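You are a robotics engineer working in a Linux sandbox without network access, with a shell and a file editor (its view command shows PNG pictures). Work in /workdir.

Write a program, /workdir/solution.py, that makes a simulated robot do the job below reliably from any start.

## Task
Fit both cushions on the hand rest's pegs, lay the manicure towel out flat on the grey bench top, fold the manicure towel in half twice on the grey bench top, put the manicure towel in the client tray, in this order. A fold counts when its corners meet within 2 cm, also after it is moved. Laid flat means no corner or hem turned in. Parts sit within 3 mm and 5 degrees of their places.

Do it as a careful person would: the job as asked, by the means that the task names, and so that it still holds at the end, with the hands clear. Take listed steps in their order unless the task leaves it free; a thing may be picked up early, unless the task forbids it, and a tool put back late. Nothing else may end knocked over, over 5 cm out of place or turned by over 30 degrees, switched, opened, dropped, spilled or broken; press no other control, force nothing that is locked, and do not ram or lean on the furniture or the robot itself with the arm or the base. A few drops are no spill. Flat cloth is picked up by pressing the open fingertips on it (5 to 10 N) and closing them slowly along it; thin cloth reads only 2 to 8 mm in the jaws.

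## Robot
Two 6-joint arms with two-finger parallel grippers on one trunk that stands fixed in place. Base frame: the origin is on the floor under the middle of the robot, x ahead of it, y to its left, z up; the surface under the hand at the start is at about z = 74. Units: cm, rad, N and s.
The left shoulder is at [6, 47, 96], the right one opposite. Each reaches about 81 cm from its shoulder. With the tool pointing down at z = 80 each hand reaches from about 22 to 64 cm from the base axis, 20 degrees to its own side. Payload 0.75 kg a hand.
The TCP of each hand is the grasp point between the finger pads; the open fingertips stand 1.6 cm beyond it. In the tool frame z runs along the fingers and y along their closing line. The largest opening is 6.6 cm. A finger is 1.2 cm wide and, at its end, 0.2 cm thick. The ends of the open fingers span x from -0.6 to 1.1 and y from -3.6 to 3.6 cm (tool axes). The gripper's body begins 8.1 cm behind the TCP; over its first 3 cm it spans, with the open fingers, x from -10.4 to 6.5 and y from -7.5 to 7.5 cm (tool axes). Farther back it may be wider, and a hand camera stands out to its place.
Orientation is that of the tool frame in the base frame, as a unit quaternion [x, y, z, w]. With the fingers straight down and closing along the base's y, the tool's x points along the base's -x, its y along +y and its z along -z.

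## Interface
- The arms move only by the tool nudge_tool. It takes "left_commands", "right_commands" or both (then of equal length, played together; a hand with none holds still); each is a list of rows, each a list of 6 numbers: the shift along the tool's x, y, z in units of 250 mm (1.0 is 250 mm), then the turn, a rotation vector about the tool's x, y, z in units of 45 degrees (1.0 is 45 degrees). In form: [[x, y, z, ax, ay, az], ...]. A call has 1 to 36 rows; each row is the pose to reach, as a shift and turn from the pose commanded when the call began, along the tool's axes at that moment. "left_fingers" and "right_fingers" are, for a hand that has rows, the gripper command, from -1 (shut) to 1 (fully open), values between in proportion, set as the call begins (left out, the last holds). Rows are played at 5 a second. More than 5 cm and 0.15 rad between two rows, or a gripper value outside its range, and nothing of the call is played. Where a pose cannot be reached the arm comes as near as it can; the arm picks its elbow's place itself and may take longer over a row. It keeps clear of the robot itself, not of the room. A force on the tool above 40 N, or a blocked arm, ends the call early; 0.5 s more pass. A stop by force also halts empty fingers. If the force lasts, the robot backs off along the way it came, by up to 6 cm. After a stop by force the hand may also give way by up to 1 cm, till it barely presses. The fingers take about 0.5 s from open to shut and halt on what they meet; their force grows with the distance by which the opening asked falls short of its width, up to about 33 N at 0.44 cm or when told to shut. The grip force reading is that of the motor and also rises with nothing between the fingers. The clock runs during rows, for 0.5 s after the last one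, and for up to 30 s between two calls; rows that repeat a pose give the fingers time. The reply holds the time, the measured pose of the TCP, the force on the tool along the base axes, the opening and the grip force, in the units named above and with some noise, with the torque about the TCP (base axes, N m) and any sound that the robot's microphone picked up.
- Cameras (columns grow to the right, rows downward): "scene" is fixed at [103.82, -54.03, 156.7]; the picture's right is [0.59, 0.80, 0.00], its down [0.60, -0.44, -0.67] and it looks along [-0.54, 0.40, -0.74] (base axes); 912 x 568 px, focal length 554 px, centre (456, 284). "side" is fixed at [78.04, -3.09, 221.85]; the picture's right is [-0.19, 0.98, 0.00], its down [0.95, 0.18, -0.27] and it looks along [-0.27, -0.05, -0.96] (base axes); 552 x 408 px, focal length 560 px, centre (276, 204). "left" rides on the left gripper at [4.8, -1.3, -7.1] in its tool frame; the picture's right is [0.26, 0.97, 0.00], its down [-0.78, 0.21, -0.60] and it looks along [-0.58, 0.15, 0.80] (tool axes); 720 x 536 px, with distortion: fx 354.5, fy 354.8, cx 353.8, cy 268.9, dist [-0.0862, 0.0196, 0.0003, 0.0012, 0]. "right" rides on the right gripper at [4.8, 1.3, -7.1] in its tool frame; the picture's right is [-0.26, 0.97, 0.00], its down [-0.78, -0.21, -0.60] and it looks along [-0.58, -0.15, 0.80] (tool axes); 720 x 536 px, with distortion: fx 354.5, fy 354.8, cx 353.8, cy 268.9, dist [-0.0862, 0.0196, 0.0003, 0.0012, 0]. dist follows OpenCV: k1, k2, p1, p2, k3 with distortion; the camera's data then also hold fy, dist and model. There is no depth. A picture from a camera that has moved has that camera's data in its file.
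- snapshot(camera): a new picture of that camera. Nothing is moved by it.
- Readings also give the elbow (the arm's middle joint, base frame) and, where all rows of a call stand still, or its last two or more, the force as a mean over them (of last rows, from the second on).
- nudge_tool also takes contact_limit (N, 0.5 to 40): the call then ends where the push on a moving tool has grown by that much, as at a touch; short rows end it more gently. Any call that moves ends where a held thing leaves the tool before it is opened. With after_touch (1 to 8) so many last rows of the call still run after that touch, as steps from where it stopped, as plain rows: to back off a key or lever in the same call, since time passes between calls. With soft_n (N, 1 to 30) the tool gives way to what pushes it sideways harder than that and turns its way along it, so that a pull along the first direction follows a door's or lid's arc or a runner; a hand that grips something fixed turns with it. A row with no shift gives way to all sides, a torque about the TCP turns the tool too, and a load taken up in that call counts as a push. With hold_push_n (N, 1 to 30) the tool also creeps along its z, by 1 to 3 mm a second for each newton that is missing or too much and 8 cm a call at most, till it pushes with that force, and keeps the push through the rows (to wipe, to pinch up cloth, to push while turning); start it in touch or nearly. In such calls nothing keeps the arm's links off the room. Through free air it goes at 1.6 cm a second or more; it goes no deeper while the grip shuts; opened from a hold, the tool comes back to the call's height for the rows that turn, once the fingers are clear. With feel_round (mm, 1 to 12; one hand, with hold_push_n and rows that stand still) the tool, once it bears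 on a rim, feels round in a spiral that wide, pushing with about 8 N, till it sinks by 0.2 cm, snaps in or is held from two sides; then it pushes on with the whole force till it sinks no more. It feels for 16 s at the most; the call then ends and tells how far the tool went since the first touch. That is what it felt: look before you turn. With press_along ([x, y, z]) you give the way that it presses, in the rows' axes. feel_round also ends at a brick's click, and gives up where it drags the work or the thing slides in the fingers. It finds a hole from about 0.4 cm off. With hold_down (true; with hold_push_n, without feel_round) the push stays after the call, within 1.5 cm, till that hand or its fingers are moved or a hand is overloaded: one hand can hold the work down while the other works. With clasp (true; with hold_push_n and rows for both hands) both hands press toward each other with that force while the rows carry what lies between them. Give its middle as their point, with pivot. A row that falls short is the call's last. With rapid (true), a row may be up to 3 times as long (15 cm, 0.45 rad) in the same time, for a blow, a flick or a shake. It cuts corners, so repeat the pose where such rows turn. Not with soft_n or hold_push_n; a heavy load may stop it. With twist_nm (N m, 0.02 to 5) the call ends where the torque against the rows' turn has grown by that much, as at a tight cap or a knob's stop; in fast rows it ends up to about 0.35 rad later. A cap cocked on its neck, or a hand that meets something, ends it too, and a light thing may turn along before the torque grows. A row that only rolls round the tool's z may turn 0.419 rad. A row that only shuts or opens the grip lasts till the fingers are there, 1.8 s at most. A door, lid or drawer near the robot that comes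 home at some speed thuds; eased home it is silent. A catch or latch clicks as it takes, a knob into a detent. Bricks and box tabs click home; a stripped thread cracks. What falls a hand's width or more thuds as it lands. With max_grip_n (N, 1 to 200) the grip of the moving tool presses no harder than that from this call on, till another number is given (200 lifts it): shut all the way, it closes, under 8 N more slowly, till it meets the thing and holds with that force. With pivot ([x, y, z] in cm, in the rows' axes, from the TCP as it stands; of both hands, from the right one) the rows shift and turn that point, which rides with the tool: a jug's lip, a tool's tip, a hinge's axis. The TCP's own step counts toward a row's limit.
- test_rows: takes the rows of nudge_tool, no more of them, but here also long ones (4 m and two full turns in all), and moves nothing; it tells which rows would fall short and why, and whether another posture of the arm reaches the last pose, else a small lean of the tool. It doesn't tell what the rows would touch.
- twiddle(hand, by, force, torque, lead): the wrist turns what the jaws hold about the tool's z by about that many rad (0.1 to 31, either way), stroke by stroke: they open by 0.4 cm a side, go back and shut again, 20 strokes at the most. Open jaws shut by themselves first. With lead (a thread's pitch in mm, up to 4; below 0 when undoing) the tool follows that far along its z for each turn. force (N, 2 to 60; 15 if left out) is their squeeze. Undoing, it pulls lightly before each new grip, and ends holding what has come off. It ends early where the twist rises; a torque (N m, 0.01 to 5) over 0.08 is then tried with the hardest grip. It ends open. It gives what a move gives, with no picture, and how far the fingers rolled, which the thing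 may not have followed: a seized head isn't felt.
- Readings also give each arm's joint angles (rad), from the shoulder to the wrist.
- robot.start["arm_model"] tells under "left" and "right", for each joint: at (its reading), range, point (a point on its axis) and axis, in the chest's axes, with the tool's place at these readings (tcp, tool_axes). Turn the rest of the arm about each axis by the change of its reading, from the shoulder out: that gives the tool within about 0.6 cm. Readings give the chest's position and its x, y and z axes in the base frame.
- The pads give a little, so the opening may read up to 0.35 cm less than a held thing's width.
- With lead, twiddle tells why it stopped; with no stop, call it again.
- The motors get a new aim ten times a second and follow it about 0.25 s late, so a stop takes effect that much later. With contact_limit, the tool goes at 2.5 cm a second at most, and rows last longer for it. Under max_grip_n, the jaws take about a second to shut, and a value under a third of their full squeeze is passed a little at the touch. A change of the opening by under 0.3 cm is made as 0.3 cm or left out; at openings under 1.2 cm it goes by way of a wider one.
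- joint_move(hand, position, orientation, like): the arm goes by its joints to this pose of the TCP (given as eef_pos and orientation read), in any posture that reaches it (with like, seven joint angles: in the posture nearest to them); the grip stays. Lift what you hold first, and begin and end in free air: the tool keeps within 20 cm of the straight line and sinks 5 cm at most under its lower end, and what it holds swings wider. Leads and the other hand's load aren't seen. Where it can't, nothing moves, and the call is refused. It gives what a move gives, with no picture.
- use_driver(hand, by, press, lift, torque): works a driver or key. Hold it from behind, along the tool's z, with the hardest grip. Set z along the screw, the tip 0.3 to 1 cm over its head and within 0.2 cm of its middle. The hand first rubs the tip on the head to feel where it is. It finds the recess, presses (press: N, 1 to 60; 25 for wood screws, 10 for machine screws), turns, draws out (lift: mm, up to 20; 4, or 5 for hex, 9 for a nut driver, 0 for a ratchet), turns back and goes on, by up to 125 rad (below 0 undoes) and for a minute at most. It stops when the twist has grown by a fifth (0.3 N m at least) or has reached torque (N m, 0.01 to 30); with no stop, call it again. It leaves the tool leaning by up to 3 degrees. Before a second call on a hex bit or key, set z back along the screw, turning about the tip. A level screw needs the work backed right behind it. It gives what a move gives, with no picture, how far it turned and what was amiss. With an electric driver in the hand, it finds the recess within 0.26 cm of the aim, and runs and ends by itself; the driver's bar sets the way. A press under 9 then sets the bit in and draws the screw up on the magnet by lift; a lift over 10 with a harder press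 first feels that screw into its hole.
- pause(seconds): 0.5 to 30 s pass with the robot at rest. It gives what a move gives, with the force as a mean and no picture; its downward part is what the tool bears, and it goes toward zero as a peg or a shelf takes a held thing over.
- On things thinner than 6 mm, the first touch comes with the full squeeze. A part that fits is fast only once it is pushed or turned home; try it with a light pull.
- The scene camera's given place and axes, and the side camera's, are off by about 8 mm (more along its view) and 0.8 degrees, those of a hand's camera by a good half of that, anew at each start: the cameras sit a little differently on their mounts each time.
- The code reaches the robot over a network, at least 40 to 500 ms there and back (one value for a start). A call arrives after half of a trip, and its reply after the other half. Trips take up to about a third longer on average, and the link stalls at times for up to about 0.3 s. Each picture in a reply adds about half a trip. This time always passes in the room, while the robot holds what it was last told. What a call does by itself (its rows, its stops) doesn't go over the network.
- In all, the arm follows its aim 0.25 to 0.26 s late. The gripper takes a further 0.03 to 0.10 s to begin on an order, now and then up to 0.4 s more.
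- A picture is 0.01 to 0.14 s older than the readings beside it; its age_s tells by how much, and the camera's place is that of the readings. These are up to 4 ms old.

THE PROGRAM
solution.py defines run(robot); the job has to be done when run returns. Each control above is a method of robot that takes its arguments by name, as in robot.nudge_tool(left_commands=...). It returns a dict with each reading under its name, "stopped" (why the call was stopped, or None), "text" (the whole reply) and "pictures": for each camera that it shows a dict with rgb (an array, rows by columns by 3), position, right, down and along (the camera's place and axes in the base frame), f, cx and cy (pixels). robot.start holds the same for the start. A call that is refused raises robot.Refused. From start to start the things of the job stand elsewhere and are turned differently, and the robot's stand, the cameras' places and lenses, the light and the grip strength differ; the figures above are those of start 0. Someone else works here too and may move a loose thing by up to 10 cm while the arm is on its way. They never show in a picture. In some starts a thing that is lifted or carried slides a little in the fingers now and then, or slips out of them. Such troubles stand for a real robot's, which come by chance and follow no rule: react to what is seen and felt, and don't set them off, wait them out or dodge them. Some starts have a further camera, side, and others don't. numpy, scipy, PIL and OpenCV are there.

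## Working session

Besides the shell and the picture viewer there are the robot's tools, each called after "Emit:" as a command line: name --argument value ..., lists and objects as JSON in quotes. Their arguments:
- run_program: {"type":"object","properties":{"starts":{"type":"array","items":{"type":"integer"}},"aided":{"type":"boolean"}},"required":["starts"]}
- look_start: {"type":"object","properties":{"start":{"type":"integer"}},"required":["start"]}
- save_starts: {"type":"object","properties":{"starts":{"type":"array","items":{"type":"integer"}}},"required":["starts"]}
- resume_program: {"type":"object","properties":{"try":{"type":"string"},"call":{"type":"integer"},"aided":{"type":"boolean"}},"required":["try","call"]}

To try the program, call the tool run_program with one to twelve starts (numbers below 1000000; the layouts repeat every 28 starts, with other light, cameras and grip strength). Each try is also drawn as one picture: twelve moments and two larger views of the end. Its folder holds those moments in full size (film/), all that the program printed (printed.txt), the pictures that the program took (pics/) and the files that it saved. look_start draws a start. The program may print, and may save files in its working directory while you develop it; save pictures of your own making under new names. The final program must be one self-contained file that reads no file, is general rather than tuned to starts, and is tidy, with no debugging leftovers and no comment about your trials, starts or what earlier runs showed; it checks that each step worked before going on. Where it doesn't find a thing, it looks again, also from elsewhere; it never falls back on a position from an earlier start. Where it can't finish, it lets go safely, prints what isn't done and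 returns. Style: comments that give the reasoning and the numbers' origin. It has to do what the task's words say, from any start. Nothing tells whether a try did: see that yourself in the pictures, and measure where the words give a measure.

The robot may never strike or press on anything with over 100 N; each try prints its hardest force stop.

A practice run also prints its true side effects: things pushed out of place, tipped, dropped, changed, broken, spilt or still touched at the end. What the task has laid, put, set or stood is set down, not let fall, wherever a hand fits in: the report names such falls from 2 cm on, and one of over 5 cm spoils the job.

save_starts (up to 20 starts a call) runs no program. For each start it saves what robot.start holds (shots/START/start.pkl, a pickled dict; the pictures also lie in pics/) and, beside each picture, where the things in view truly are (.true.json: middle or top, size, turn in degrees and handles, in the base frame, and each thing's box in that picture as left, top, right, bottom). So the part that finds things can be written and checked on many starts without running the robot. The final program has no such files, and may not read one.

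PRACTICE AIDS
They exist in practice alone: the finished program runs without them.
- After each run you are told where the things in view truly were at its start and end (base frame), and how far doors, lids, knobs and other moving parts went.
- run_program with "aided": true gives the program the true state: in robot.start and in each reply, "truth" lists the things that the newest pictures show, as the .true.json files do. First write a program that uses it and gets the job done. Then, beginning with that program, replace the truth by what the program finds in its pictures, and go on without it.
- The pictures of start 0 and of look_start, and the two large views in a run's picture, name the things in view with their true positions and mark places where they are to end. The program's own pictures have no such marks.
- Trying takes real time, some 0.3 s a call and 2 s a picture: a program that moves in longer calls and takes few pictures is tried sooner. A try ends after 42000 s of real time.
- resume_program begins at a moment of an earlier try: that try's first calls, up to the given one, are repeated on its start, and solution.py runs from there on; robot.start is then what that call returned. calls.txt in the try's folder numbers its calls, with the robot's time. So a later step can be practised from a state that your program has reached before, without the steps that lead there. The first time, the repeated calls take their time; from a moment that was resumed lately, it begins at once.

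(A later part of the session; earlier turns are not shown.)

```bash
cd /workdir; cat src/85_spread.py
```

```text
# ---------------------------------------------------------------- spreading the towel
#
# Hung from any point, the towel ends below in a corner; hung from that one, in the opposite
# corner.  Held by these two it hangs in two flaps, whose tips are the other corners.  One
# hand changes over to such a tip, and the towel hangs open from a long edge.

CORNER_PINCHES = ((3.5, 5.0), (3.0, 4.2), (4.0, 5.5))   # how far inside a tip, and the opening
# The hands' headings that leave the cloth between them untwisted.  It leaves a pinched corner
# at the back of the left hand and at the front of the right one.
BY_DIAGONAL = {"left": np.pi / 2, "right": np.pi / 2}
BY_LONG_EDGE = {"left": np.pi / 4, "right": 3 * np.pi / 4}
BY_HEM = {"left": -np.pi / 2, "right": np.pi / 2}


def pinch_heap(rig, hand):
    """Pinch the towel, however it lies, on the side that is nearest to a hand's shoulder."""
    def nearest(view):
        spots = towel_spots(view, 4.0)
        return min(spots, key=lambda spot: norm(spot - rig.arms[hand].shoulder[:2]), default=None)
    for _ in range(4):
        spot = next((s for s in map(nearest, views_from_anywhere(rig)) if s is not None), None)
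        if spot is None:
            raise Failed("the towel is not to be seen")
        # With the fingers leaning by 30 degrees an arm reaches 68 cm.
        if hand == "left" and norm(spot - rig.arms[hand].shoulder[:2]) > 66:
            return False
        heading = bearing(rig, hand, spot)
        rig.park([other(hand)])
        spot = nearest(look_down(rig, {hand: (spot + 2 * direction(heading), heading)}, 32)[hand])
        log("heap", hand, spot)  # DEBUG
        if spot is not None and pinch(rig, hand, spot, heading, 5.5, stiffness=0.3):
            return True
        rig.park([hand])
    raise Failed("the fingers do not get hold of the towel")


def take_heap(rig, room):
    """The towel in the left hand; if that cannot reach it, the right one draws it over first."""
    for _ in range(3):
        if pinch_heap(rig, "left"):
            return
        pinch_heap(rig, "right")
        rig.rise(["right"], 12, speed=1.5)
        rig.travel({"right": reach_pose(rig, "right", at_height((room.lane, 2), 12))}, speed=2.5)
        rig.move("right", reach_pose(rig, "right", at_height((room.lane, 4), 1.5)), speed=1.5)
        release(rig, ["right"])
        rig.park(["right"])
        tw(rig, "fetched")  # DEBUG
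    raise Failed("the towel stays out of the left hand's reach")


def pinch_tip(rig, hand, tip, within=9.0, lean=0.0):
    """Look closely at a tip that is known to within some cm, and pinch it."""
    for depth, opening in CORNER_PINCHES:
        spot = (tip.place - 4 * direction(tip.outward), bearing(rig, hand, tip.place))
        tip = find_tip(towel_edge(look_down(rig, {hand: spot}, 25, lean / 2)[hand]), tip, within)
        log(" tip", hand, tip.place, "%.0f" % np.degrees(tip.outward))  # DEBUG
        heading = tip.outward if hand == "left" else tip.outward + np.pi
        if pinch(rig, hand, tip.place - depth * direction(tip.outward), heading, opening, lean=lean):
            return
    raise Failed("the fingers do not get hold of the towel's tip")


def dip(rig, room, heading, height):
    """Hang the towel from the left hand and draw its lowest tip out along the lane.

    The tip touches on a shallow ramp, so that it trails flat and clear of the other cloth,
    which still hangs.  Returns the hanging length.
    """
    def hold_at(y, height):
        return reach_pose(rig, "left", at_height((room.lane, y), height), tool_axes(heading))
    rig.rise(HANDS, 14, speed=2)
    level_views = (rig.gaze("right", at_height((room.lane, -6), 12), np.radians(angle), lean, 36)
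                   for lean in (0.95, 0.8) for angle in (90, 105, 120))
    rig.travel({"left": hold_at(-6, height),
                "right": max(level_views, key=lambda pose: min(rig.arms["right"].ease(pose), 0.5))},
               grips={"right": MAX_OPENING})
    for _ in range(4):
        rig.hold(["left"], 4)
        check_hold(rig, ["left"])
        gap = gap_under(rig.look("right"), rig.tips("left")[:2])
        length = rig.tips("left")[2] - BENCH_Z - gap
        if 2.5 < gap < 18:  # clear of the bench, and near the camera's own height
            break
        rig.move("left", hold_at(-6, np.clip(length + 12, 18, 54)))
    tw(rig, "hang %.1f" % length)  # DEBUG
    ramp = ((-6, 1.5), (4, -3.2), (14, -8), (19, -8.5))
    rig.move("left", *[hold_at(y, max(length + over, 3)) for y, over in ramp], speed=2.5)
    check_hold(rig, ["left"])
    tw(rig, "dipped")  # DEBUG
    return length


def take_diagonal(rig, room, by_tip):
    """From a hold in the left hand, on a tip or anywhere, to two opposite corners."""
    for count in range(7):
        heading = BY_DIAGONAL["left"] if by_tip else -np.pi / 2
        length = dip(rig, room, heading, 50 if by_tip else 33)
        log("dip", count, "%.1f" % length)  # DEBUG
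        # Pinched at a corner the towel hangs by 36 to 42 cm, unless it is still caught in itself.
        if by_tip and length > 36.5 - 0.5 * count:
            pinch_tip(rig, "right", trailing_tip(map(rig.look, ["right"] + rig.fixed_cameras), room), lean=0.6)
            return
        end = (room.lane, np.clip(19 + 0.8 * (length - 8), 22, room.lane_end))
        rig.move("left", reach_pose(rig, "left", at_height(end, 1.2), tool_axes(heading)), speed=2.5)
        if not by_tip:
            move_tray(rig, room, lambda: room.tray_aside, 2.0)
            tw(rig, "tray aside")  # DEBUG
        release(rig, ["left"])
        pinch_tip(rig, "left", trailing_tip(views_from_anywhere(rig), room))
        by_tip = True
    raise Failed("the towel does not hang from a corner")


def corner_station(rig, middle, width, headings):
    """Both hands' poses for holding two corners on either side of a point."""
    return {hand: reach_pose(rig, hand, middle + [0, side(hand) * width / 2, 0], tool_axes(headings[hand]))
            for hand in HANDS}


def hoist(rig, room, headings):
    """Lift the towel clear of the bench with both hands and pull it taut; their distance."""
    width = min(span(rig) - 0.5, 34)
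    rig.rise(HANDS, 15, speed=2)
    rig.travel(corner_station(rig, at_height(room.sheet + [9, 0], 36), width, headings), speed=2)
    stretch(rig)
    tw(rig, "  up %.1f" % span(rig))  # DEBUG
    return span(rig)


def shake_out(rig, length, end, way, headings, slack, short=0.0):
    """Shake the hoisted towel, which hangs by `length`, and lay it down, going `way` along x.

    The hands stop `short` before and over their end.
    """
    def station(distance, height):
        middle = at_height(end - [way * max(distance, short), 0], max(height, short))
        return corner_station(rig, middle, width, headings)
    width = span(rig) - slack
    shake(rig)
    lay(rig, station, length, ramp=8 - 2 * min(way, 0), speed=3.2)


def change_over(rig, room):
    """Lay down the towel that hangs from its diagonal, and move one hand to the upper flap's tip.

    False if it shows no flaps.
    """
    end = np.array([max(room.edge + 4.5, 27.5), room.sheet[1]])
    shake_out(rig, 22, end, -1, BY_DIAGONAL, slack=1.5)
    views = {camera: rig.look(camera) for camera in rig.fixed_cameras}
    found = max((find_flaps(rig, view) for view in views.values()), key=len)
    checkpoint(rig, "M", room=vars(room))  # DEBUG
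    if not found:
        return False
    if len(found) == 1:
        hand, tip = "left" if found[0].place[1] > end[1] else "right", found[0]
    else:
        tips = {"right": found[0], "left": found[1]}
        hand = upper_flap(views["scene"], tips)
        tip = tips[hand]
    log("upper", hand)  # DEBUG
    if hand == "left":  # its flap is hard to reach: draw it up to 5 cm short of the rest
        closer = np.array([0, np.clip(min(room.rest[1] - 5, 12.5) - tip.place[1], 0, 10)])
        carry(rig, [{h: rig.pose(h).shifted(np.r_[closer, 0.3]) for h in HANDS}], 1.5)
        tip = Tip(tip.place + closer, tip.outward)
    release(rig, [hand])
    pinch_tip(rig, hand, tip, within=5)
    tw(rig, "adjacent")  # DEBUG
    return True


def take_long_edge(rig, room):
    """From a heap to the towel hoisted by the two ends of a long edge.

    Pinched 3.5 cm inside its corners, the diagonal spans 41.4 cm, a long edge 34.8 and a
    short one 22.6; along an edge the bends round the fingers take up to 5 cm of that.
    """
    take_heap(rig, room)
    for count in range(5):
        take_diagonal(rig, room, by_tip=count > 0)
        checkpoint(rig, "diag", room=vars(room))  # DEBUG
        if hoist(rig, room, BY_DIAGONAL) > 39 and change_over(rig, room):
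            if hoist(rig, room, BY_LONG_EDGE) > 26.5:
                return
        rig.hold(["right"], 3, {"right": MAX_OPENING})
        rig.move("right", rig.pose("right").shifted([0, -12, 6]))
    raise Failed("the hands do not get the ends of a long edge")


# ---------------------------------------------------------------- laying it flat
#
# Corners that hung free come down flat, those that were pinched anyhow do not.  So the towel
# is laid with its free hem near the robot, taken up neatly along that hem and laid once more.

SHEET_HALF = np.array([TOWEL_SHORT, TOWEL_LONG]) / 2
EDGE_OPENING = 5.2      # for a pinch at an edge of the spread towel
LIP = 1.4               # the cloth left outside a pinch along the hem, for a fingertip to stand on
HEM_HANG = 22.6         # from such a pinch to the far hem; part of the ridge hangs out of the jaws
Curl = namedtuple("Curl", "hand tip depth")     # a corner that is turned in by some depth


def survey_sheet(rig, place, short=0.75):
    """The towel as it lies, each hand's part of its outline, and its curled corners.

    Those are `short` cm or more off their places.  The towel is flat if there are none;
    where more than its corners is amiss, they are None.
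    """
    sheet, edges = survey_patch(rig, place, SHEET_HALF, 30, 0.2)
    # A hem that is turned in by 1 cm takes that much from the outline.
    if sheet.flaw > 3.5 or np.abs(sheet.half - SHEET_HALF).max() > 0.45:
        return sheet, edges, None
    curls = []
    for hand, edge in edges.items():
        own = refit_patch(sheet, edge)
        inside = -box_distance(unplaced(own.place, edge), own.half)
        for x in (-1, 1):
            tip = Tip(corner_of(own, x, side(hand)), own.place[2] + np.arctan2(side(hand), x))
            gaps = norm(edge - tip.place)
            log("  corner", hand, x, "%.2f %.2f" % (gaps.min(), inside[gaps < gaps.min() + 1].max()))  # DEBUG
            # A flat tip shows to within 0.3 cm.  One that is only hidden leaves no cut across it.
            if gaps.min() > short and inside[gaps < gaps.min() + 1].max() > 0.4:
                curls.append(Curl(hand, tip, gaps.min()))
    explained = 0.7 * max((curl.depth for curl in curls), default=0)
    return sheet, edges, curls if sheet.flaw < 1.05 + explained else None


def uncurl(rig, curl):
    """Turn a corner out and press it flat; False if the hand cannot get at it.

    The shut fingers hover inside the curl and open along the corner's diagonal, which moves
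    one of them outward at an even height.
    """
    hand, outward = curl.hand, direction(curl.tip.outward)
    last = 0.7 + MAX_OPENING / 2    # from here the outer finger stands 0.7 cm inside the tip
    first = max(last, 2 * curl.depth + 1.2)
    try:
        pose = level_pose(rig, hand, curl.tip.place - last * outward, curl.tip.outward + np.pi / 2,
                          MAX_OPENING, period=np.pi, stiffness=5)
    except Failed:
        return False
    along = pose.R[:2, 1] @ outward
    if abs(along) < 0.97 or clearance(pose, MAX_OPENING, [rest_obstacle(rig)]) < 0.7:
        return False
    start = pose.shifted(np.r_[(last - first) * outward, 0])
    rig.rise([hand], 10)
    rig.travel({hand: start.shifted(10 * UP)}, grips={hand: 0.3})
    rig.settle(hand, start.shifted(1.6 * UP), 0.2)
    rig.move(hand, start.shifted(0.4 * UP), speed=0.4)
    bear(rig, hand, start.apply(TIP), rows=6)
    hover(rig, hand, 0.5)
    rig.hold([hand], 4, {hand: MAX_OPENING})
    rig.move(hand, Pose(np.r_[pose.p[:2], rig.pose(hand).p[2]], pose.R), speed=0.5)
    tw(rig, "  skimmed")  # DEBUG
    bear(rig, hand, pose.apply(TIP), roll=-0.03 * along, rows=10)
    tw(rig, "  pressed")  # DEBUG
    rig.move(hand, rig.pose(hand).shifted(5 * UP), speed=1.0)
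    return True


def pinch_sheet(rig, patches, beyond):
    """Pinch both short edges some cm beyond their middles, each as its own hand has seen it."""
    pinches = {}
    for hand, own in patches.items():
        xy = placed(own.place, np.array([beyond, side(hand) * (own.half[1] - 2)]))
        pinches[hand] = level_pose(rig, hand, xy, own.place[2] - side(hand) * np.pi / 2, EDGE_OPENING,
                                   stiffness=5)
    rig.travel({hand: pose.shifted(6 * UP) for hand, pose in pinches.items()},
               grips={hand: EDGE_OPENING for hand in HANDS}, max_grip_n=33)
    for hand in HANDS:
        press(rig, hand, pinches[hand])
    shut(rig, HANDS)
    tw(rig, "  pinched")  # DEBUG
    return pinches


def near_corners(edges):
    """For each hand the whole towel as its near corner suggests, and whether that hem is flat."""
    patches, flat = {}, True
    for hand, edge in edges.items():
        if len(edge) < 100:
            raise Failed("the towel has not opened out")
        signs = np.array([-1, side(hand)])
        tip = edge[np.argmax(edge @ signs)]
        guess = Patch(np.r_[tip - signs * SHEET_HALF, 0], SHEET_HALF, np.inf)
        own = refit_patch(guess, edge[norm(edge - tip) < 11], scales=(2, 0.7, 0.25))
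        square = own.flaw < 1.4 and abs(own.place[2]) < 0.5    # a small curl leaves room to pinch
        patches[hand], flat = own if square else guess, flat and square
    hem = norm(corner_of(patches["left"], -1, 1) - corner_of(patches["right"], -1, -1))
    log("  hem %.1f" % hem, flat)  # DEBUG
    if hem < 24:
        raise Failed("the towel has not opened out")
    return patches, flat and abs(hem - TOWEL_LONG) < 2


def lay_away(rig, room, headings):
    """Lay the hoisted towel down with its free hem near the robot; its place."""
    hem = np.array([max(room.edge + 6, 29.5), room.sheet[1] - 1.5])
    # Stopping short keeps the left gripper's body over the cushions.
    shake_out(rig, HEM_HANG + 1, hem + [22, 0], 1, headings, slack=0.5, short=4)
    release(rig, HANDS)
    return np.r_[hem + [SHEET_HALF[0], 0], 0]


def lay_sheet(rig, room, pinches):
    """Lift the towel by the ridge along its near hem and lay it out flat; its place."""
    def station(xy, height, width, tilt=0.0):
        return {hand: reach_pose(rig, hand, at_height(xy + [0, side(hand) * width / 2], height),
                                 about_y(tilt) @ square[hand]) for hand in HANDS}
    square = {hand: about_z(-wrap(angle_of(pose.R[:, 1]), np.pi)) @ pose.R for hand, pose in pinches.items()}
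    end = room.sheet + [LIP + 8, 0]
    rig.rise(HANDS, 4, speed=1.5)
    carry(rig, [station(end + [3, 0], 28, span(rig) - 0.8)], 2)
    stretch(rig)
    width = span(rig)
    tw(rig, "  up")  # DEBUG
    shake(rig)
    # The fingers land backing off by 1 cm and pointing toward the robot, so that the lip of
    # cloth under them lands that way too.  Then they tip over onto it and stroke the ridge out.
    lay(rig, lambda distance, height: station(end + [distance - 1, 0], max(height, 2), width, 0.2 * (height < 9)),
        HEM_HANG, ramp=7, speed=3.2)
    carry(rig, [station(end - [0.3, 0], 0.9, width, 0.2), station(end, 0.5, width, -0.08)], 0.7)
    tw(rig, "  down")  # DEBUG
    unpinch(rig, HANDS, 4.0, stroke=6.5)
    return np.r_[room.sheet + [SHEET_HALF[0], 0], 0]


def flatten(rig, room):
    """From the towel hoisted by a long edge to the flat one's patch and outlines.

    A corner or hem that lies under the towel can stay so however often it is laid.  Then the
    towel is turned round, which also turns it over and brings that part on top.
    """
    place, neatly = lay_away(rig, room, BY_LONG_EDGE), False
    for _ in range(12):
        sheet, edges, curls = survey_sheet(rig, place)
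        tw(rig, "sheet %s" % (curls and [(c.hand, round(c.depth, 2)) for c in curls]))  # DEBUG
        checkpoint(rig, "rough%d" % _, room=vars(room), sheet=tuple(sheet), edges=edges, place=place)  # DEBUG
        if curls and sum(uncurl(rig, curl) for curl in curls):
            sheet, edges, curls = survey_sheet(rig, place, short=1.0)   # turned out, a tip may stand up
            tw(rig, "sheet %s" % (curls and [(c.hand, round(c.depth, 2)) for c in curls]))  # DEBUG
        if curls == []:
            return sheet, edges
        patches, flat_hem = near_corners(edges)
        pinches = pinch_sheet(rig, patches, LIP + EDGE_OPENING / 2 - SHEET_HALF[0])
        if not holds(rig, HANDS):
            unpinch(rig, HANDS, EDGE_OPENING)
        elif flat_hem and not neatly:
            place, neatly = lay_sheet(rig, room, pinches), True
        else:
            hoist(rig, room, BY_HEM)
            place, neatly = lay_away(rig, room, BY_HEM), False
    raise Failed("a corner or hem stays turned in")
```

```bash
cd /workdir; cat src/80_cloth.py src/82_sight.py; cat dev/ld.py
```

```text
# ---------------------------------------------------------------- handling cloth

PRESS = 8.0             # N on the open fingertips; the task gives 5 to 10
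CLOTH_IN_JAWS = 0.08    # shut on nothing the jaws read about 0, on a pinch of one layer 0.15 to 0.25


def reach_pose(rig, hand, point, wanted=None, at=TIP):
    """The tool's point `at` put at a place, as near to the wanted turn as the arm holds with ease.

    Where the arm needs more reach, the tool leans away from its shoulder.
    """
    arm, outward = rig.arms[hand], bearing(rig, hand, point)
    wanted = tool_axes(outward) if wanted is None else wanted
    turns = [about_z(outward) @ about_y(-tilt) @ about_z(-outward) @ wanted
             for tilt in np.radians(np.arange(0, 90, 3))]
    poses = [Pose(point - axes @ at, axes) for axes in turns]
    return next((pose for pose in poses if arm.ease(pose) > 0.6), max(poses, key=arm.ease))


def level_pose(rig, hand, xy, heading, opening, lean=0.0, period=2 * np.pi, stiffness=1.5):
    """Fingertips on the bench with the closing line level, as near as may be to a heading and lean.

    With a period of pi the opposite heading does as well.
    """
    arm, outward = rig.arms[hand], bearing(rig, hand, xy)
    best = (-np.inf, None)
    for turn in wrap(heading - outward + np.radians(np.arange(0, 360, 5))):
        off = abs(wrap(outward + turn - heading, period))
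        for slant in np.radians(np.arange(-20, 46, 5)):     # at 57 the body would touch
            score = -stiffness * off - abs(slant - lean) - 0.1 * abs(turn)
            if score < best[0]:
                continue
            pose = tip_pose(at_height(xy, 0), tool_axes(outward + turn, slant))
            ease = min(arm.ease(pose), arm.ease(pose.shifted(4 * UP)))
            score -= 2 * max(0.6 - ease, 0) + 9 * (ease < 0)
            if score > best[0]:
                score -= 1.5 * max(0.7 - clearance(pose, opening, [rest_obstacle(rig)]), 0)
                best = max(best, (score, pose), key=lambda option: option[0])
    if arm.ease(best[1]) < 0 or clearance(best[1], opening, [rest_obstacle(rig)]) < -0.5:
        raise Failed("the towel is out of reach")
    return best[1]


def bear(rig, hand, point, roll=0.0, force=PRESS, rows=2):
    """Push the fingertips down at a point and roll them about it; the roll and height reached."""
    axes, out = rig.pose(hand).R, unit(point - rig.arms[hand].shoulder)
    # The arm is softest about its shoulder: pushed that way round, the fingers do not slide.
    way = unit(np.cross(np.cross(UP, out), out))
    shift = (point - rig.tips(hand)) * [1, 1, 0]
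    turn = roll * unit(np.cross(axes[:, 1], UP))
    row = np.r_[shift @ axes / 25, turn @ axes / (np.pi / 4)].tolist()
    rig.send({hand + "_commands": [row] * rows}, None,
             {"hold_push_n": force, "press_along": (way @ axes).tolist(), "pivot": TIP.tolist()})
    return np.arcsin(rig.pose(hand).R[2, 1]), rig.tips(hand)[2]


def rock(rig, hand, point, roll):
    """The roll at which both fingertips touch, and the one at which the hand is left.

    Rocked to either side, the hand rises by that side's fingertip; the two heights tell.
    """
    first_roll, first_height = bear(rig, hand, point, 0.035 - roll)
    roll, height = bear(rig, hand, point, -0.04 - first_roll)
    level = (first_roll + roll) / 2 + (height - first_height) / (rig.arms[hand].opening + 0.7)
    return np.clip(level, -0.04, 0.035), roll


def press(rig, hand, pose, within=0.12):
    """Come down on the cloth where a pose puts the open fingertips, and bear on both alike."""
    point = pose.apply(TIP)
    rig.settle(hand, pose.shifted(1.6 * UP), within)
    rig.move(hand, pose.shifted(0.4 * UP), speed=0.4)
    level, roll = rock(rig, hand, point, bear(rig, hand, point, rows=6)[0])
    if abs(level) > 0.02:   # more than the calibration mostly leaves: the hand may have slid
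        again, roll = rock(rig, hand, point, roll)
        log("  rocked %.1f %.1f" % tuple(np.degrees([level, again])))  # DEBUG
        level = min(level, again, key=abs)
    for _ in range(4):
        if abs(level - roll) < within / 24:
            break
        roll, _ = bear(rig, hand, point, level - roll)
    log("  press", hand, rig.tips(hand) - point, "level %.1f roll %.1f" % tuple(np.degrees([level, roll])), "head %.0f lean %.0f" % (np.degrees(angle_of(pose.R[:, 1])) - 90, np.degrees(np.arccos(-pose.R[2, 2]))))  # DEBUG


def relieve(rig, hand):
    """Take back the push on the bench."""
    bear(rig, hand, rig.tips(hand), force=1, rows=7)


def hover(rig, hand, gap):
    """From bearing on the cloth to a small gap over it; the shoulder's friction takes some tries."""
    raised = rig.pose(hand).shifted(gap * UP)
    relieve(rig, hand)
    for _ in range(7):
        if rig.pose(hand).p[2] > raised.p[2] - 0.12:
            break
        rig.move(hand, raised, speed=0.5)
    log("  hover %.2f" % (rig.pose(hand).p[2] - raised.p[2] + gap))  # DEBUG


def shut(rig, hands):
    """Close slowly along the cloth, which rises between the fingers, then squeeze."""
    rig.hold(hands, 5, {hand: 0 for hand in hands}, max_grip_n=12)
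    rig.hold(hands, 1, {hand: 0 for hand in hands}, max_grip_n=33)
    log("  shut", hands, [rig.arms[hand].opening for hand in hands])  # DEBUG


def holds(rig, hands):
    return all(rig.arms[hand].opening > CLOTH_IN_JAWS for hand in hands)


def check_hold(rig, hands):
    if not holds(rig, hands):
        raise Failed("the towel has slipped out of the fingers")


def pinch(rig, hand, xy, heading, opening, **options):
    """Pinch the cloth at a place, in a ridge along a heading; whether the jaws hold it."""
    pose = level_pose(rig, hand, xy, heading, opening, **options)
    rig.rise([hand], 10)
    rig.travel({hand: pose.shifted(5 * UP - 6 * pose.R[:, 2])}, grips={hand: opening}, max_grip_n=33)
    press(rig, hand, pose, within=0.3)
    shut(rig, [hand])
    relieve(rig, hand)
    return holds(rig, [hand])


def unpinch(rig, hands, opening, stroke=0.0):
    """Undo pinches the way they were made: the fingers open on the bench and spread the ridge.

    Meanwhile they may stroke toward the robot, still pressing.
    """
    for hand in hands:
        bear(rig, hand, rig.tips(hand), force=5, rows=6)
    shifts = np.outer(np.minimum(np.arange(1, 8) / 6, 1), [-stroke, 0, 0])
    rig.send({hand + "_commands": np.c_[shifts @ rig.pose(hand).R / 25, 0 * shifts].tolist()
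              for hand in hands}, {hand: opening for hand in hands}, {})
    rig.follow({hand: [rig.pose(hand).shifted(4 * UP)] for hand in hands}, speed=1.0)


def release(rig, hands):
    """Open only a little, since the fingers would take the cloth along, and draw them out."""
    rig.hold(hands, 3, {hand: 2.5 for hand in hands})
    rig.follow({hand: [rig.pose(hand).shifted(-4 * rig.pose(hand).R[:, 2])] for hand in hands}, speed=1.5)


def carry(rig, stations, speed):
    """Both hands in step through stations, each a pose for either hand."""
    rig.follow({hand: [station[hand] for station in stations] for hand in HANDS}, speed=speed)


def span(rig):
    return norm(rig.tips("left") - rig.tips("right"))


def stretch(rig):
    """Draw the hands apart until the cloth between them holds them back, then ease it again.

    The arms give way by about 1 cm for 5 N, and that shows in their readings.
    """
    def part(by):
        way = unit(rig.tips("left") - rig.tips("right"))
        carry(rig, [{hand: rig.pose(hand).shifted(side(hand) * by / 2 * way) for hand in HANDS}], 0.5)
    missing = 0.0
    for _ in range(10):
        wanted = span(rig) + 1.8
        part(1.8)
        check_hold(rig, HANDS)
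        missing = max(missing + wanted - span(rig) - 0.15, 0)   # friction takes a little each time
        log("  stretch %.2f %.2f" % (span(rig), missing), rig.arms["left"].force, rig.arms["right"].force, [rig.arms[h].opening for h in HANDS])  # DEBUG
        if missing > 0.7 or span(rig) > 41.5:   # along its diagonal the weave would go on giving
            break
    part(-missing)
    log("  eased %.2f" % span(rig))  # DEBUG


def shake(rig):
    """Two quick swings, which throw open what has only caught on other cloth."""
    rig.play({hand: [rig.pose(hand).shifted([swing, 0, 0]) for swing in [3, 3, -3, -3] * 2 + [0] * 3]
              for hand in HANDS}, rapid=True)


def lay(rig, station, length, ramp, speed=2.5, over=1.0, end=0.6):
    """Lay down cloth that hangs by `length` from both hands, hem first.

    station(distance, height) gives the hands' poses that far before their end.  The hem
    touches during a shallow ramp and is drawn along, so that it cannot turn under.  Then the
    hands come down as fast as they advance, and the cloth unrolls without sliding.
    """
    knee = length - 2.5
    carry(rig, [station(knee + ramp, length + 5)], 2)
    rig.hold(HANDS, 3)
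    check_hold(rig, HANDS)
    carry(rig, [station(knee + ramp, length + over)], 1)
    tw(rig, "  lay start")  # DEBUG
    carry(rig, [station(knee + ramp / 2, (length + over + knee) / 2), station(knee, knee),
                station((knee + 1) / 2, (knee + 1.5) / 2), station(1, 1.5)], speed)
    carry(rig, [station(0, end)], 1)
    tw(rig, "  laid")  # DEBUG
    check_hold(rig, HANDS)


def part_hands(rig):
    """Up and apart, from where the hands stand back to back."""
    rig.follow({hand: [rig.pose(hand).shifted([0, 9 * side(hand), 9])] for hand in HANDS}, speed=2)


def let_go(rig, room):
    """Set down whatever cloth is held, and clear the bench of both hands."""
    keeper = [hand for hand in HANDS if CLOTH_IN_JAWS < rig.arms[hand].opening < 2
              and rig.tips(hand)[2] > BENCH_Z + 3][:1]
    free = [hand for hand in HANDS if hand not in keeper]
    rig.hold(free, 3, {hand: max(rig.arms[hand].opening, 3.0) for hand in free})
    if span(rig) < 25:
        rig.rise(HANDS, 5)
        part_hands(rig)
    rig.park(free)
    for hand in keeper:
        spot = (room.lane, -2)
        rig.rise([hand], 12)
        rig.travel({hand: reach_pose(rig, hand, at_height(spot, 12))})
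        rig.move(hand, reach_pose(rig, hand, at_height(spot, 1.5)), speed=1.5)
        release(rig, [hand])
        rig.park([hand])


# ---------------------------------------------------------------- seeing the towel

Patch = namedtuple("Patch", "place half flaw")  # a rectangle of cloth and how far its edge strays
Tip = namedtuple("Tip", "place outward")        # a corner of the cloth and the way that it points
FREE_RAY = unit(np.array([0, -0.42, 1]))    # the middle of the band that the fingers leave free


def view_pose(rig, hand, xy, heading, distance, lean=0.0):
    """The tool pose that shows a place on the bench clear of the fingers."""
    at = rig.arms[hand].mount.apply(distance * FREE_RAY)
    return reach_pose(rig, hand, at_height(xy, 0), tool_axes(heading, lean), at)


def look_down(rig, spots, distance, lean=0.0):
    """Each hand's view of its spot, given as place and heading."""
    rig.rise(list(spots), 11)
    rig.travel({hand: view_pose(rig, hand, *spot, distance, lean) for hand, spot in spots.items()},
               grips={hand: MAX_OPENING for hand in spots})
    return {hand: rig.look(hand) for hand in spots}


def towel_edge(view, height=0.2):
    """The towel's outline in a view as places on the bench, but for where something hides it."""
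    tint = cv2.GaussianBlur(view.rgb @ np.float32(TINTS["towel"]), (0, 0), 0.7)
    rest = cv2.dilate(view.mask("brass") * (view.blue < -0.45) | view.mask("cushion"), np.ones((9, 9)))
    edge = [np.zeros((0, 2))]
    for contour in view.contours("towel"):
        points, outward = snap_to_edge(contour, tint)
        # A contact shadow is dark only for some pixels, a finger for many.
        true = np.max([sample(view.brightness, points + k * outward) for k in (5, 12)], 0) > DARK
        true &= sample(view.fingers | rest, points + 3 * outward) == 0
        true &= ((contour > 4) & (contour < view.size - 5)).all(1)
        if true.sum() > 20:
            edge.append(view.on_plane(points[true], height))
    edge = np.concatenate(edge)
    return edge[((edge > SEARCH_AREA[0] - 5) & (edge < SEARCH_AREA[1] + 5)).all(1)]


def towel_spots(view, margin):
    """Places on a 1 cm grid that are covered by the towel, up to `margin` inside its outline."""
    xs, ys = (np.arange(low, high) for low, high in zip(*SEARCH_AREA))
    pixels, seen = view.pixels(grid(xs, ys, [BENCH_Z + 1]))
    covered = seen & (sample(view.mask("towel"), pixels) > 0)
    depth = distance_transform_edt(covered.reshape(len(xs), len(ys))).ravel()
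    return grid(xs, ys)[depth >= np.clip(depth.max(), 2, margin)]


def gap_under(view, xy):
    """The height of the lowest point of a towel that hangs over a place, seen from the side.

    Each ray counts where it passes the plumb line.  The picture ends 26 cm over the bench.
    """
    rays = view.rays(max(view.contours("towel"), key=len, default=np.zeros((0, 2))))
    reach = rays[:, :2] @ (xy - view.pose.p[:2]) / norm(rays[:, :2]) ** 2
    points = view.pose.p + reach[:, None] * rays
    return np.min(points[norm(points[:, :2] - xy) < 15, 2] - BENCH_Z, initial=26)


def trailing_tip(views, room):
    """The end of a towel that was drawn along the lane, from the first view that shows it."""
    for view in views:
        edge = towel_edge(view)
        # Cloth that hangs over the bench's edge is of no use, and would be misplaced.
        edge = edge[(edge[:, 0] > room.edge) & (edge[:, 0] < room.lane + 16)]
        if len(edge) > 20:
            return Tip(edge[edge[:, 1].argmin()], -np.pi / 2)
    raise Failed("the trailing towel is not to be seen")


def find_tip(points, near, within):
    """The tip of an outline near a roughly known one; it points along the middle of its flanks.

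    If the cloth has shifted by more than `within`, its nearest part is searched.
    """
    if len(points) < 20:
        raise Failed("the towel's tip is not to be seen")
    gaps = norm(points - near.place)
    close = points[gaps < max(within, gaps.min() + 4)]
    place = close[np.argmax(close @ direction(near.outward))]
    flanks = points[np.abs(norm(points - place) - 3.5) < 1.0] - place
    if len(flanks) < 2:
        return Tip(place, near.outward)
    turns = wrap(np.arctan2(-flanks[:, 1], -flanks[:, 0]) - near.outward)
    return Tip(place, near.outward + (turns.min() + turns.max()) / 2)


def fit_patch(points, place, half, spread=1.0, scales=(4, 2, 0.7, 0.25)):
    """The rectangle that an outline follows, from a guess of its place and half sizes."""
    points = points[box_distance(unplaced(place, points), half) < 10]
    if len(points) < 100:
        raise Failed("the towel is not where it was laid")
    values = {"place": np.array(place, float), "half": np.array(half, float)}

    def misfit(values, scale):
        return box_distance(unplaced(values["place"], points), values["half"])
    robust_fit([(["place", "half"], misfit)], values,
               {"place": (values["place"], PLACE_PRIOR), "half": (values["half"], spread)}, scales)
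    # Ten edge points are under 1 cm of outline; fewer may be specks.
    flaw = np.sort(np.abs(misfit(values, 1)))[-10]
    log("  patch", values["place"][:2], "%.1f" % np.degrees(values["place"][2]), 2 * values["half"], len(points), np.percentile(misfit(values, 1), [0.5, 5, 50, 95, 99.5]), "flaw %.2f" % flaw)  # DEBUG
    return Patch(values["place"], values["half"], flaw)


def survey_patch(rig, place, half, distance, height):
    """A rectangle of cloth seen from over both of its ends, and each hand's part of its outline.

    The cameras sit 15 degrees round on the hands; the lean puts them right over the edges.
    """
    spots = {hand: (placed(place, np.array([0, side(hand) * (half[1] - 2)])),
                    place[2] - side(hand) * np.radians(105)) for hand in HANDS}
    views = look_down(rig, spots, distance, lean=-0.12)
    edges = {hand: towel_edge(view, height) for hand, view in views.items()}
    # Seen at a slant from the other end, raised edges would be misplaced.
    edges = {hand: edge[side(hand) * unplaced(place, edge)[:, 1] > -4] for hand, edge in edges.items()}
    return fit_patch(np.concatenate(list(edges.values())), place, half), edges


def refit_patch(patch, points, scales=(0.7, 0.25)):
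    """A patch moved onto a part of its outline, as one hand has seen it."""
    return fit_patch(points, patch.place, patch.half, spread=0.03, scales=scales)


def corner_of(patch, x, y, inset=0.0):
    """A patch's corner by the signs of its x and y, or a point that far inside it."""
    return placed(patch.place, (patch.half - inset / np.sqrt(2)) * [x, y])


def find_flaps(rig, view):
    """Up to two tips of the cloth that lies beyond the hands, the right one first.

    A tip is the outermost point for a wide fan of directions; each comes with their middle.
    """
    middle = (rig.tips("left") + rig.tips("right"))[:2] / 2
    points = np.r_[towel_edge(view) - middle, [[0, 0]]]
    points = points[norm(points) < 36]
    angles = np.radians(np.arange(-75, 76, 3))
    outermost = points[np.argmax(points @ direction(angles), 0)]
    tips = []
    for fan in sorted(norm(outermost[:, None] - outermost) < 1.2, key=sum, reverse=True):
        tip = outermost[fan].mean(0)
        if fan.sum() >= 4 and tip[0] > 9 and all(norm(middle + tip - t.place) > 6 for t in tips):
            tips.append(Tip(middle + tip, angles[fan].mean()))
    log("  flaps", view.camera, [(t.place - middle, int(np.degrees(t.outward))) for t in tips])  # DEBUG
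    return sorted(tips[:2], key=lambda tip: tip.place[1])


def hem_contrast(view, start, way):
    """How clearly a thin line shows on the towel for 10 cm from a place on, about along a way.

    The line is the side of a hem that lies on other cloth.
    """
    light = np.log(view.rgb.mean(-1) + 6)
    cloth = cv2.morphologyEx(view.mask("towel"), cv2.MORPH_CLOSE, np.ones((5, 5), np.uint8))
    along, across = np.linspace(1, 11, 72)[:, None], np.arange(-2, 2, 0.06)
    best = 0.0
    for skew in np.arange(-0.25, 0.26, 0.02):
        offsets = (across + skew * along)[..., None]
        points = start + along[..., None] * way + offsets * way[::-1] * [1, -1]
        pixels = view.pixels(np.dstack([points, np.full(offsets.shape, BENCH_Z + 0.3)]))[0]
        strips = sample(light, pixels).reshape(6, -1, len(across)).mean(1)
        lines = gaussian_filter1d(strips, 7, axis=1) - gaussian_filter1d(strips, 1, axis=1)
        on_cloth = sample(cloth, pixels).reshape(6, -1, len(across)).all(1)
        lines *= gaussian_filter1d(on_cloth * 1.0, 7, axis=1) > 0.98
        best = max(best, np.abs(np.median(lines, 0))[18:-18].max())
    return best


def upper_flap(view, tips):
    """The side of the flap that lies on top: from the notch between the tips its hem runs on."""
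    right, left = tips["right"].place, tips["left"].place
    middle, to_left, gap = (left + right) / 2, unit(left - right), norm(left - right)
    edge = np.r_[towel_edge(view), [middle]]
    between = edge[(norm(edge - middle) < 0.6 * gap) & (np.abs((edge - middle) @ to_left) < 0.4 * gap)]
    notch = between[np.argmin(between @ (to_left[::-1] * [1, -1]))]
    ring = edge[np.abs(norm(edge - notch) - 3) < 1] - notch
    scores = {}
    for hand, tip in tips.items():
        flank = ring[side(hand) * ring @ to_left > 0]
        way = -unit(flank.mean(0) if len(flank) else tip.place - notch)
        # A hem that faces away from the camera hardly shows even if it is on top.
        facing = side(hand) * way[::-1] * [-1, 1] @ unit(view.pose.p[:2] - notch)
        scores[hand] = hem_contrast(view, notch, way) - 0.012 * np.clip(3 * facing, 0, 1)
        log("  hem", hand, notch - middle, "%.0f %.3f %.2f" % (np.degrees(angle_of(way)), hem_contrast(view, notch, way), facing))  # DEBUG
    return max(scores, key=scores.get)


import sys,pickle,glob,json,os,time
for _f in sorted(glob.glob('/workdir/src/[1-9]*.py')): exec(compile(open(_f).read(),_f,'exec'))
np.set_printoptions(precision=2,suppress=True,linewidth=200)
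from mont import montage
def load(f):
    p=json.load(open(f[:-4]+'.json')); p['rgb']=cv2.imread(f)[...,::-1].copy(); return p
def start(s): return pickle.load(open(f'/workdir/shots/{s}/start.pkl','rb'))
def truth(s):
    T=[]
    for f in glob.glob(f'/workdir/shots/{s}/pics/*.true.json'):
        for t in json.load(open(f))['things']:
            t.pop('box',None)
            if t not in T: T.append(t)
    return T
def bgr(v,g=1): return np.clip(v.rgb*g,0,255).astype(np.uint8)[...,::-1].copy()
def dots(im,u,c,r=1):
    for x in np.atleast_2d(u): 
        if np.all(abs(x)<1e4): cv2.circle(im,tuple(np.round(x).astype(int)),r,c,-1)

def load_run(run,cp='cal'):
    st=pickle.load(open(f'{run}/cp_{cp}.pkl' if cp else (glob.glob(f'{run}/cp_*.pkl')+[f for f in glob.glob('/workdir/runs/*_'+run.split('_')[-1]+'/cp_cush.pkl')][-1:])[0],'rb')); rig=Rig.__new__(Rig)
    rig.values=st['values']; rig.greys=st['greys']; rig.fixed_cameras=st['fixed']; rig.priors={}; rig.sightings=[]; rig.arms={}
    rig.__dict__.update(st['more'])
    for h,d in st['arms'].items():
        a=Arm.__new__(Arm); a.__dict__.update({k:(Pose(*v[1:]) if isinstance(v,tuple) and len(v) and isinstance(v[0],str) else v) for k,v in d.items()}); rig.arms[h]=a
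    for h,a in rig.arms.items(): a.errors=rig.values[h+' joints']
    L=pickle.load(open(f'{run}/looks.pkl','rb'))
    fs=sorted((f for f in glob.glob(f'{run}/pics/*.png') if '/000_' not in f),key=lambda f:int(os.path.basename(f).split('_')[0]))
    for l,f in zip(L,fs[-len(L):]): l['file']=f
    return rig,L
def log(*a): pass
def draw(im,view,shape,pose,c):
    for part in shape:
        h=cv2.convexHull((lambda l:(l[:,:2]/np.maximum(l[:,2:],.5)))((view.pose.inverse()@pose).apply(part)).astype(np.float32))[:,0]
        h=np.concatenate([np.linspace(a,b,12) for a,b in zip(h,np.roll(h,-1,0))])
        u=view.distort(h)*view.focal+view.centre
        cv2.polylines(im,[np.round(u*8).astype(np.int32)],True,c,1,cv2.LINE_AA,3)

def vw(l):
    v=View(l['camera'],load(l['file']),l['grey']); v.pose=Pose(*l['pose'])
    if l['camera'] in HANDS: v.mark_fingers(Pose(*l['hands'][l['camera']]),l['opening'][l['camera']])
    return v
def lift(p,h): return np.c_[p,np.full(len(p),74+h)]
def show(ims,cols,W=1500,f='/workdir/v/a.png'):
    w=W//cols; h=w*ims[0].shape[0]//ims[0].shape[1]; o=[cv2.resize(i,(w,h),interpolation=cv2.INTER_AREA) for i in ims]; o+=[o[0]*0]*(-len(o)%cols)
    cv2.imwrite(f,np.vstack([np.hstack(o[i:i+cols]) for i in range(0,len(o),cols)]))
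```

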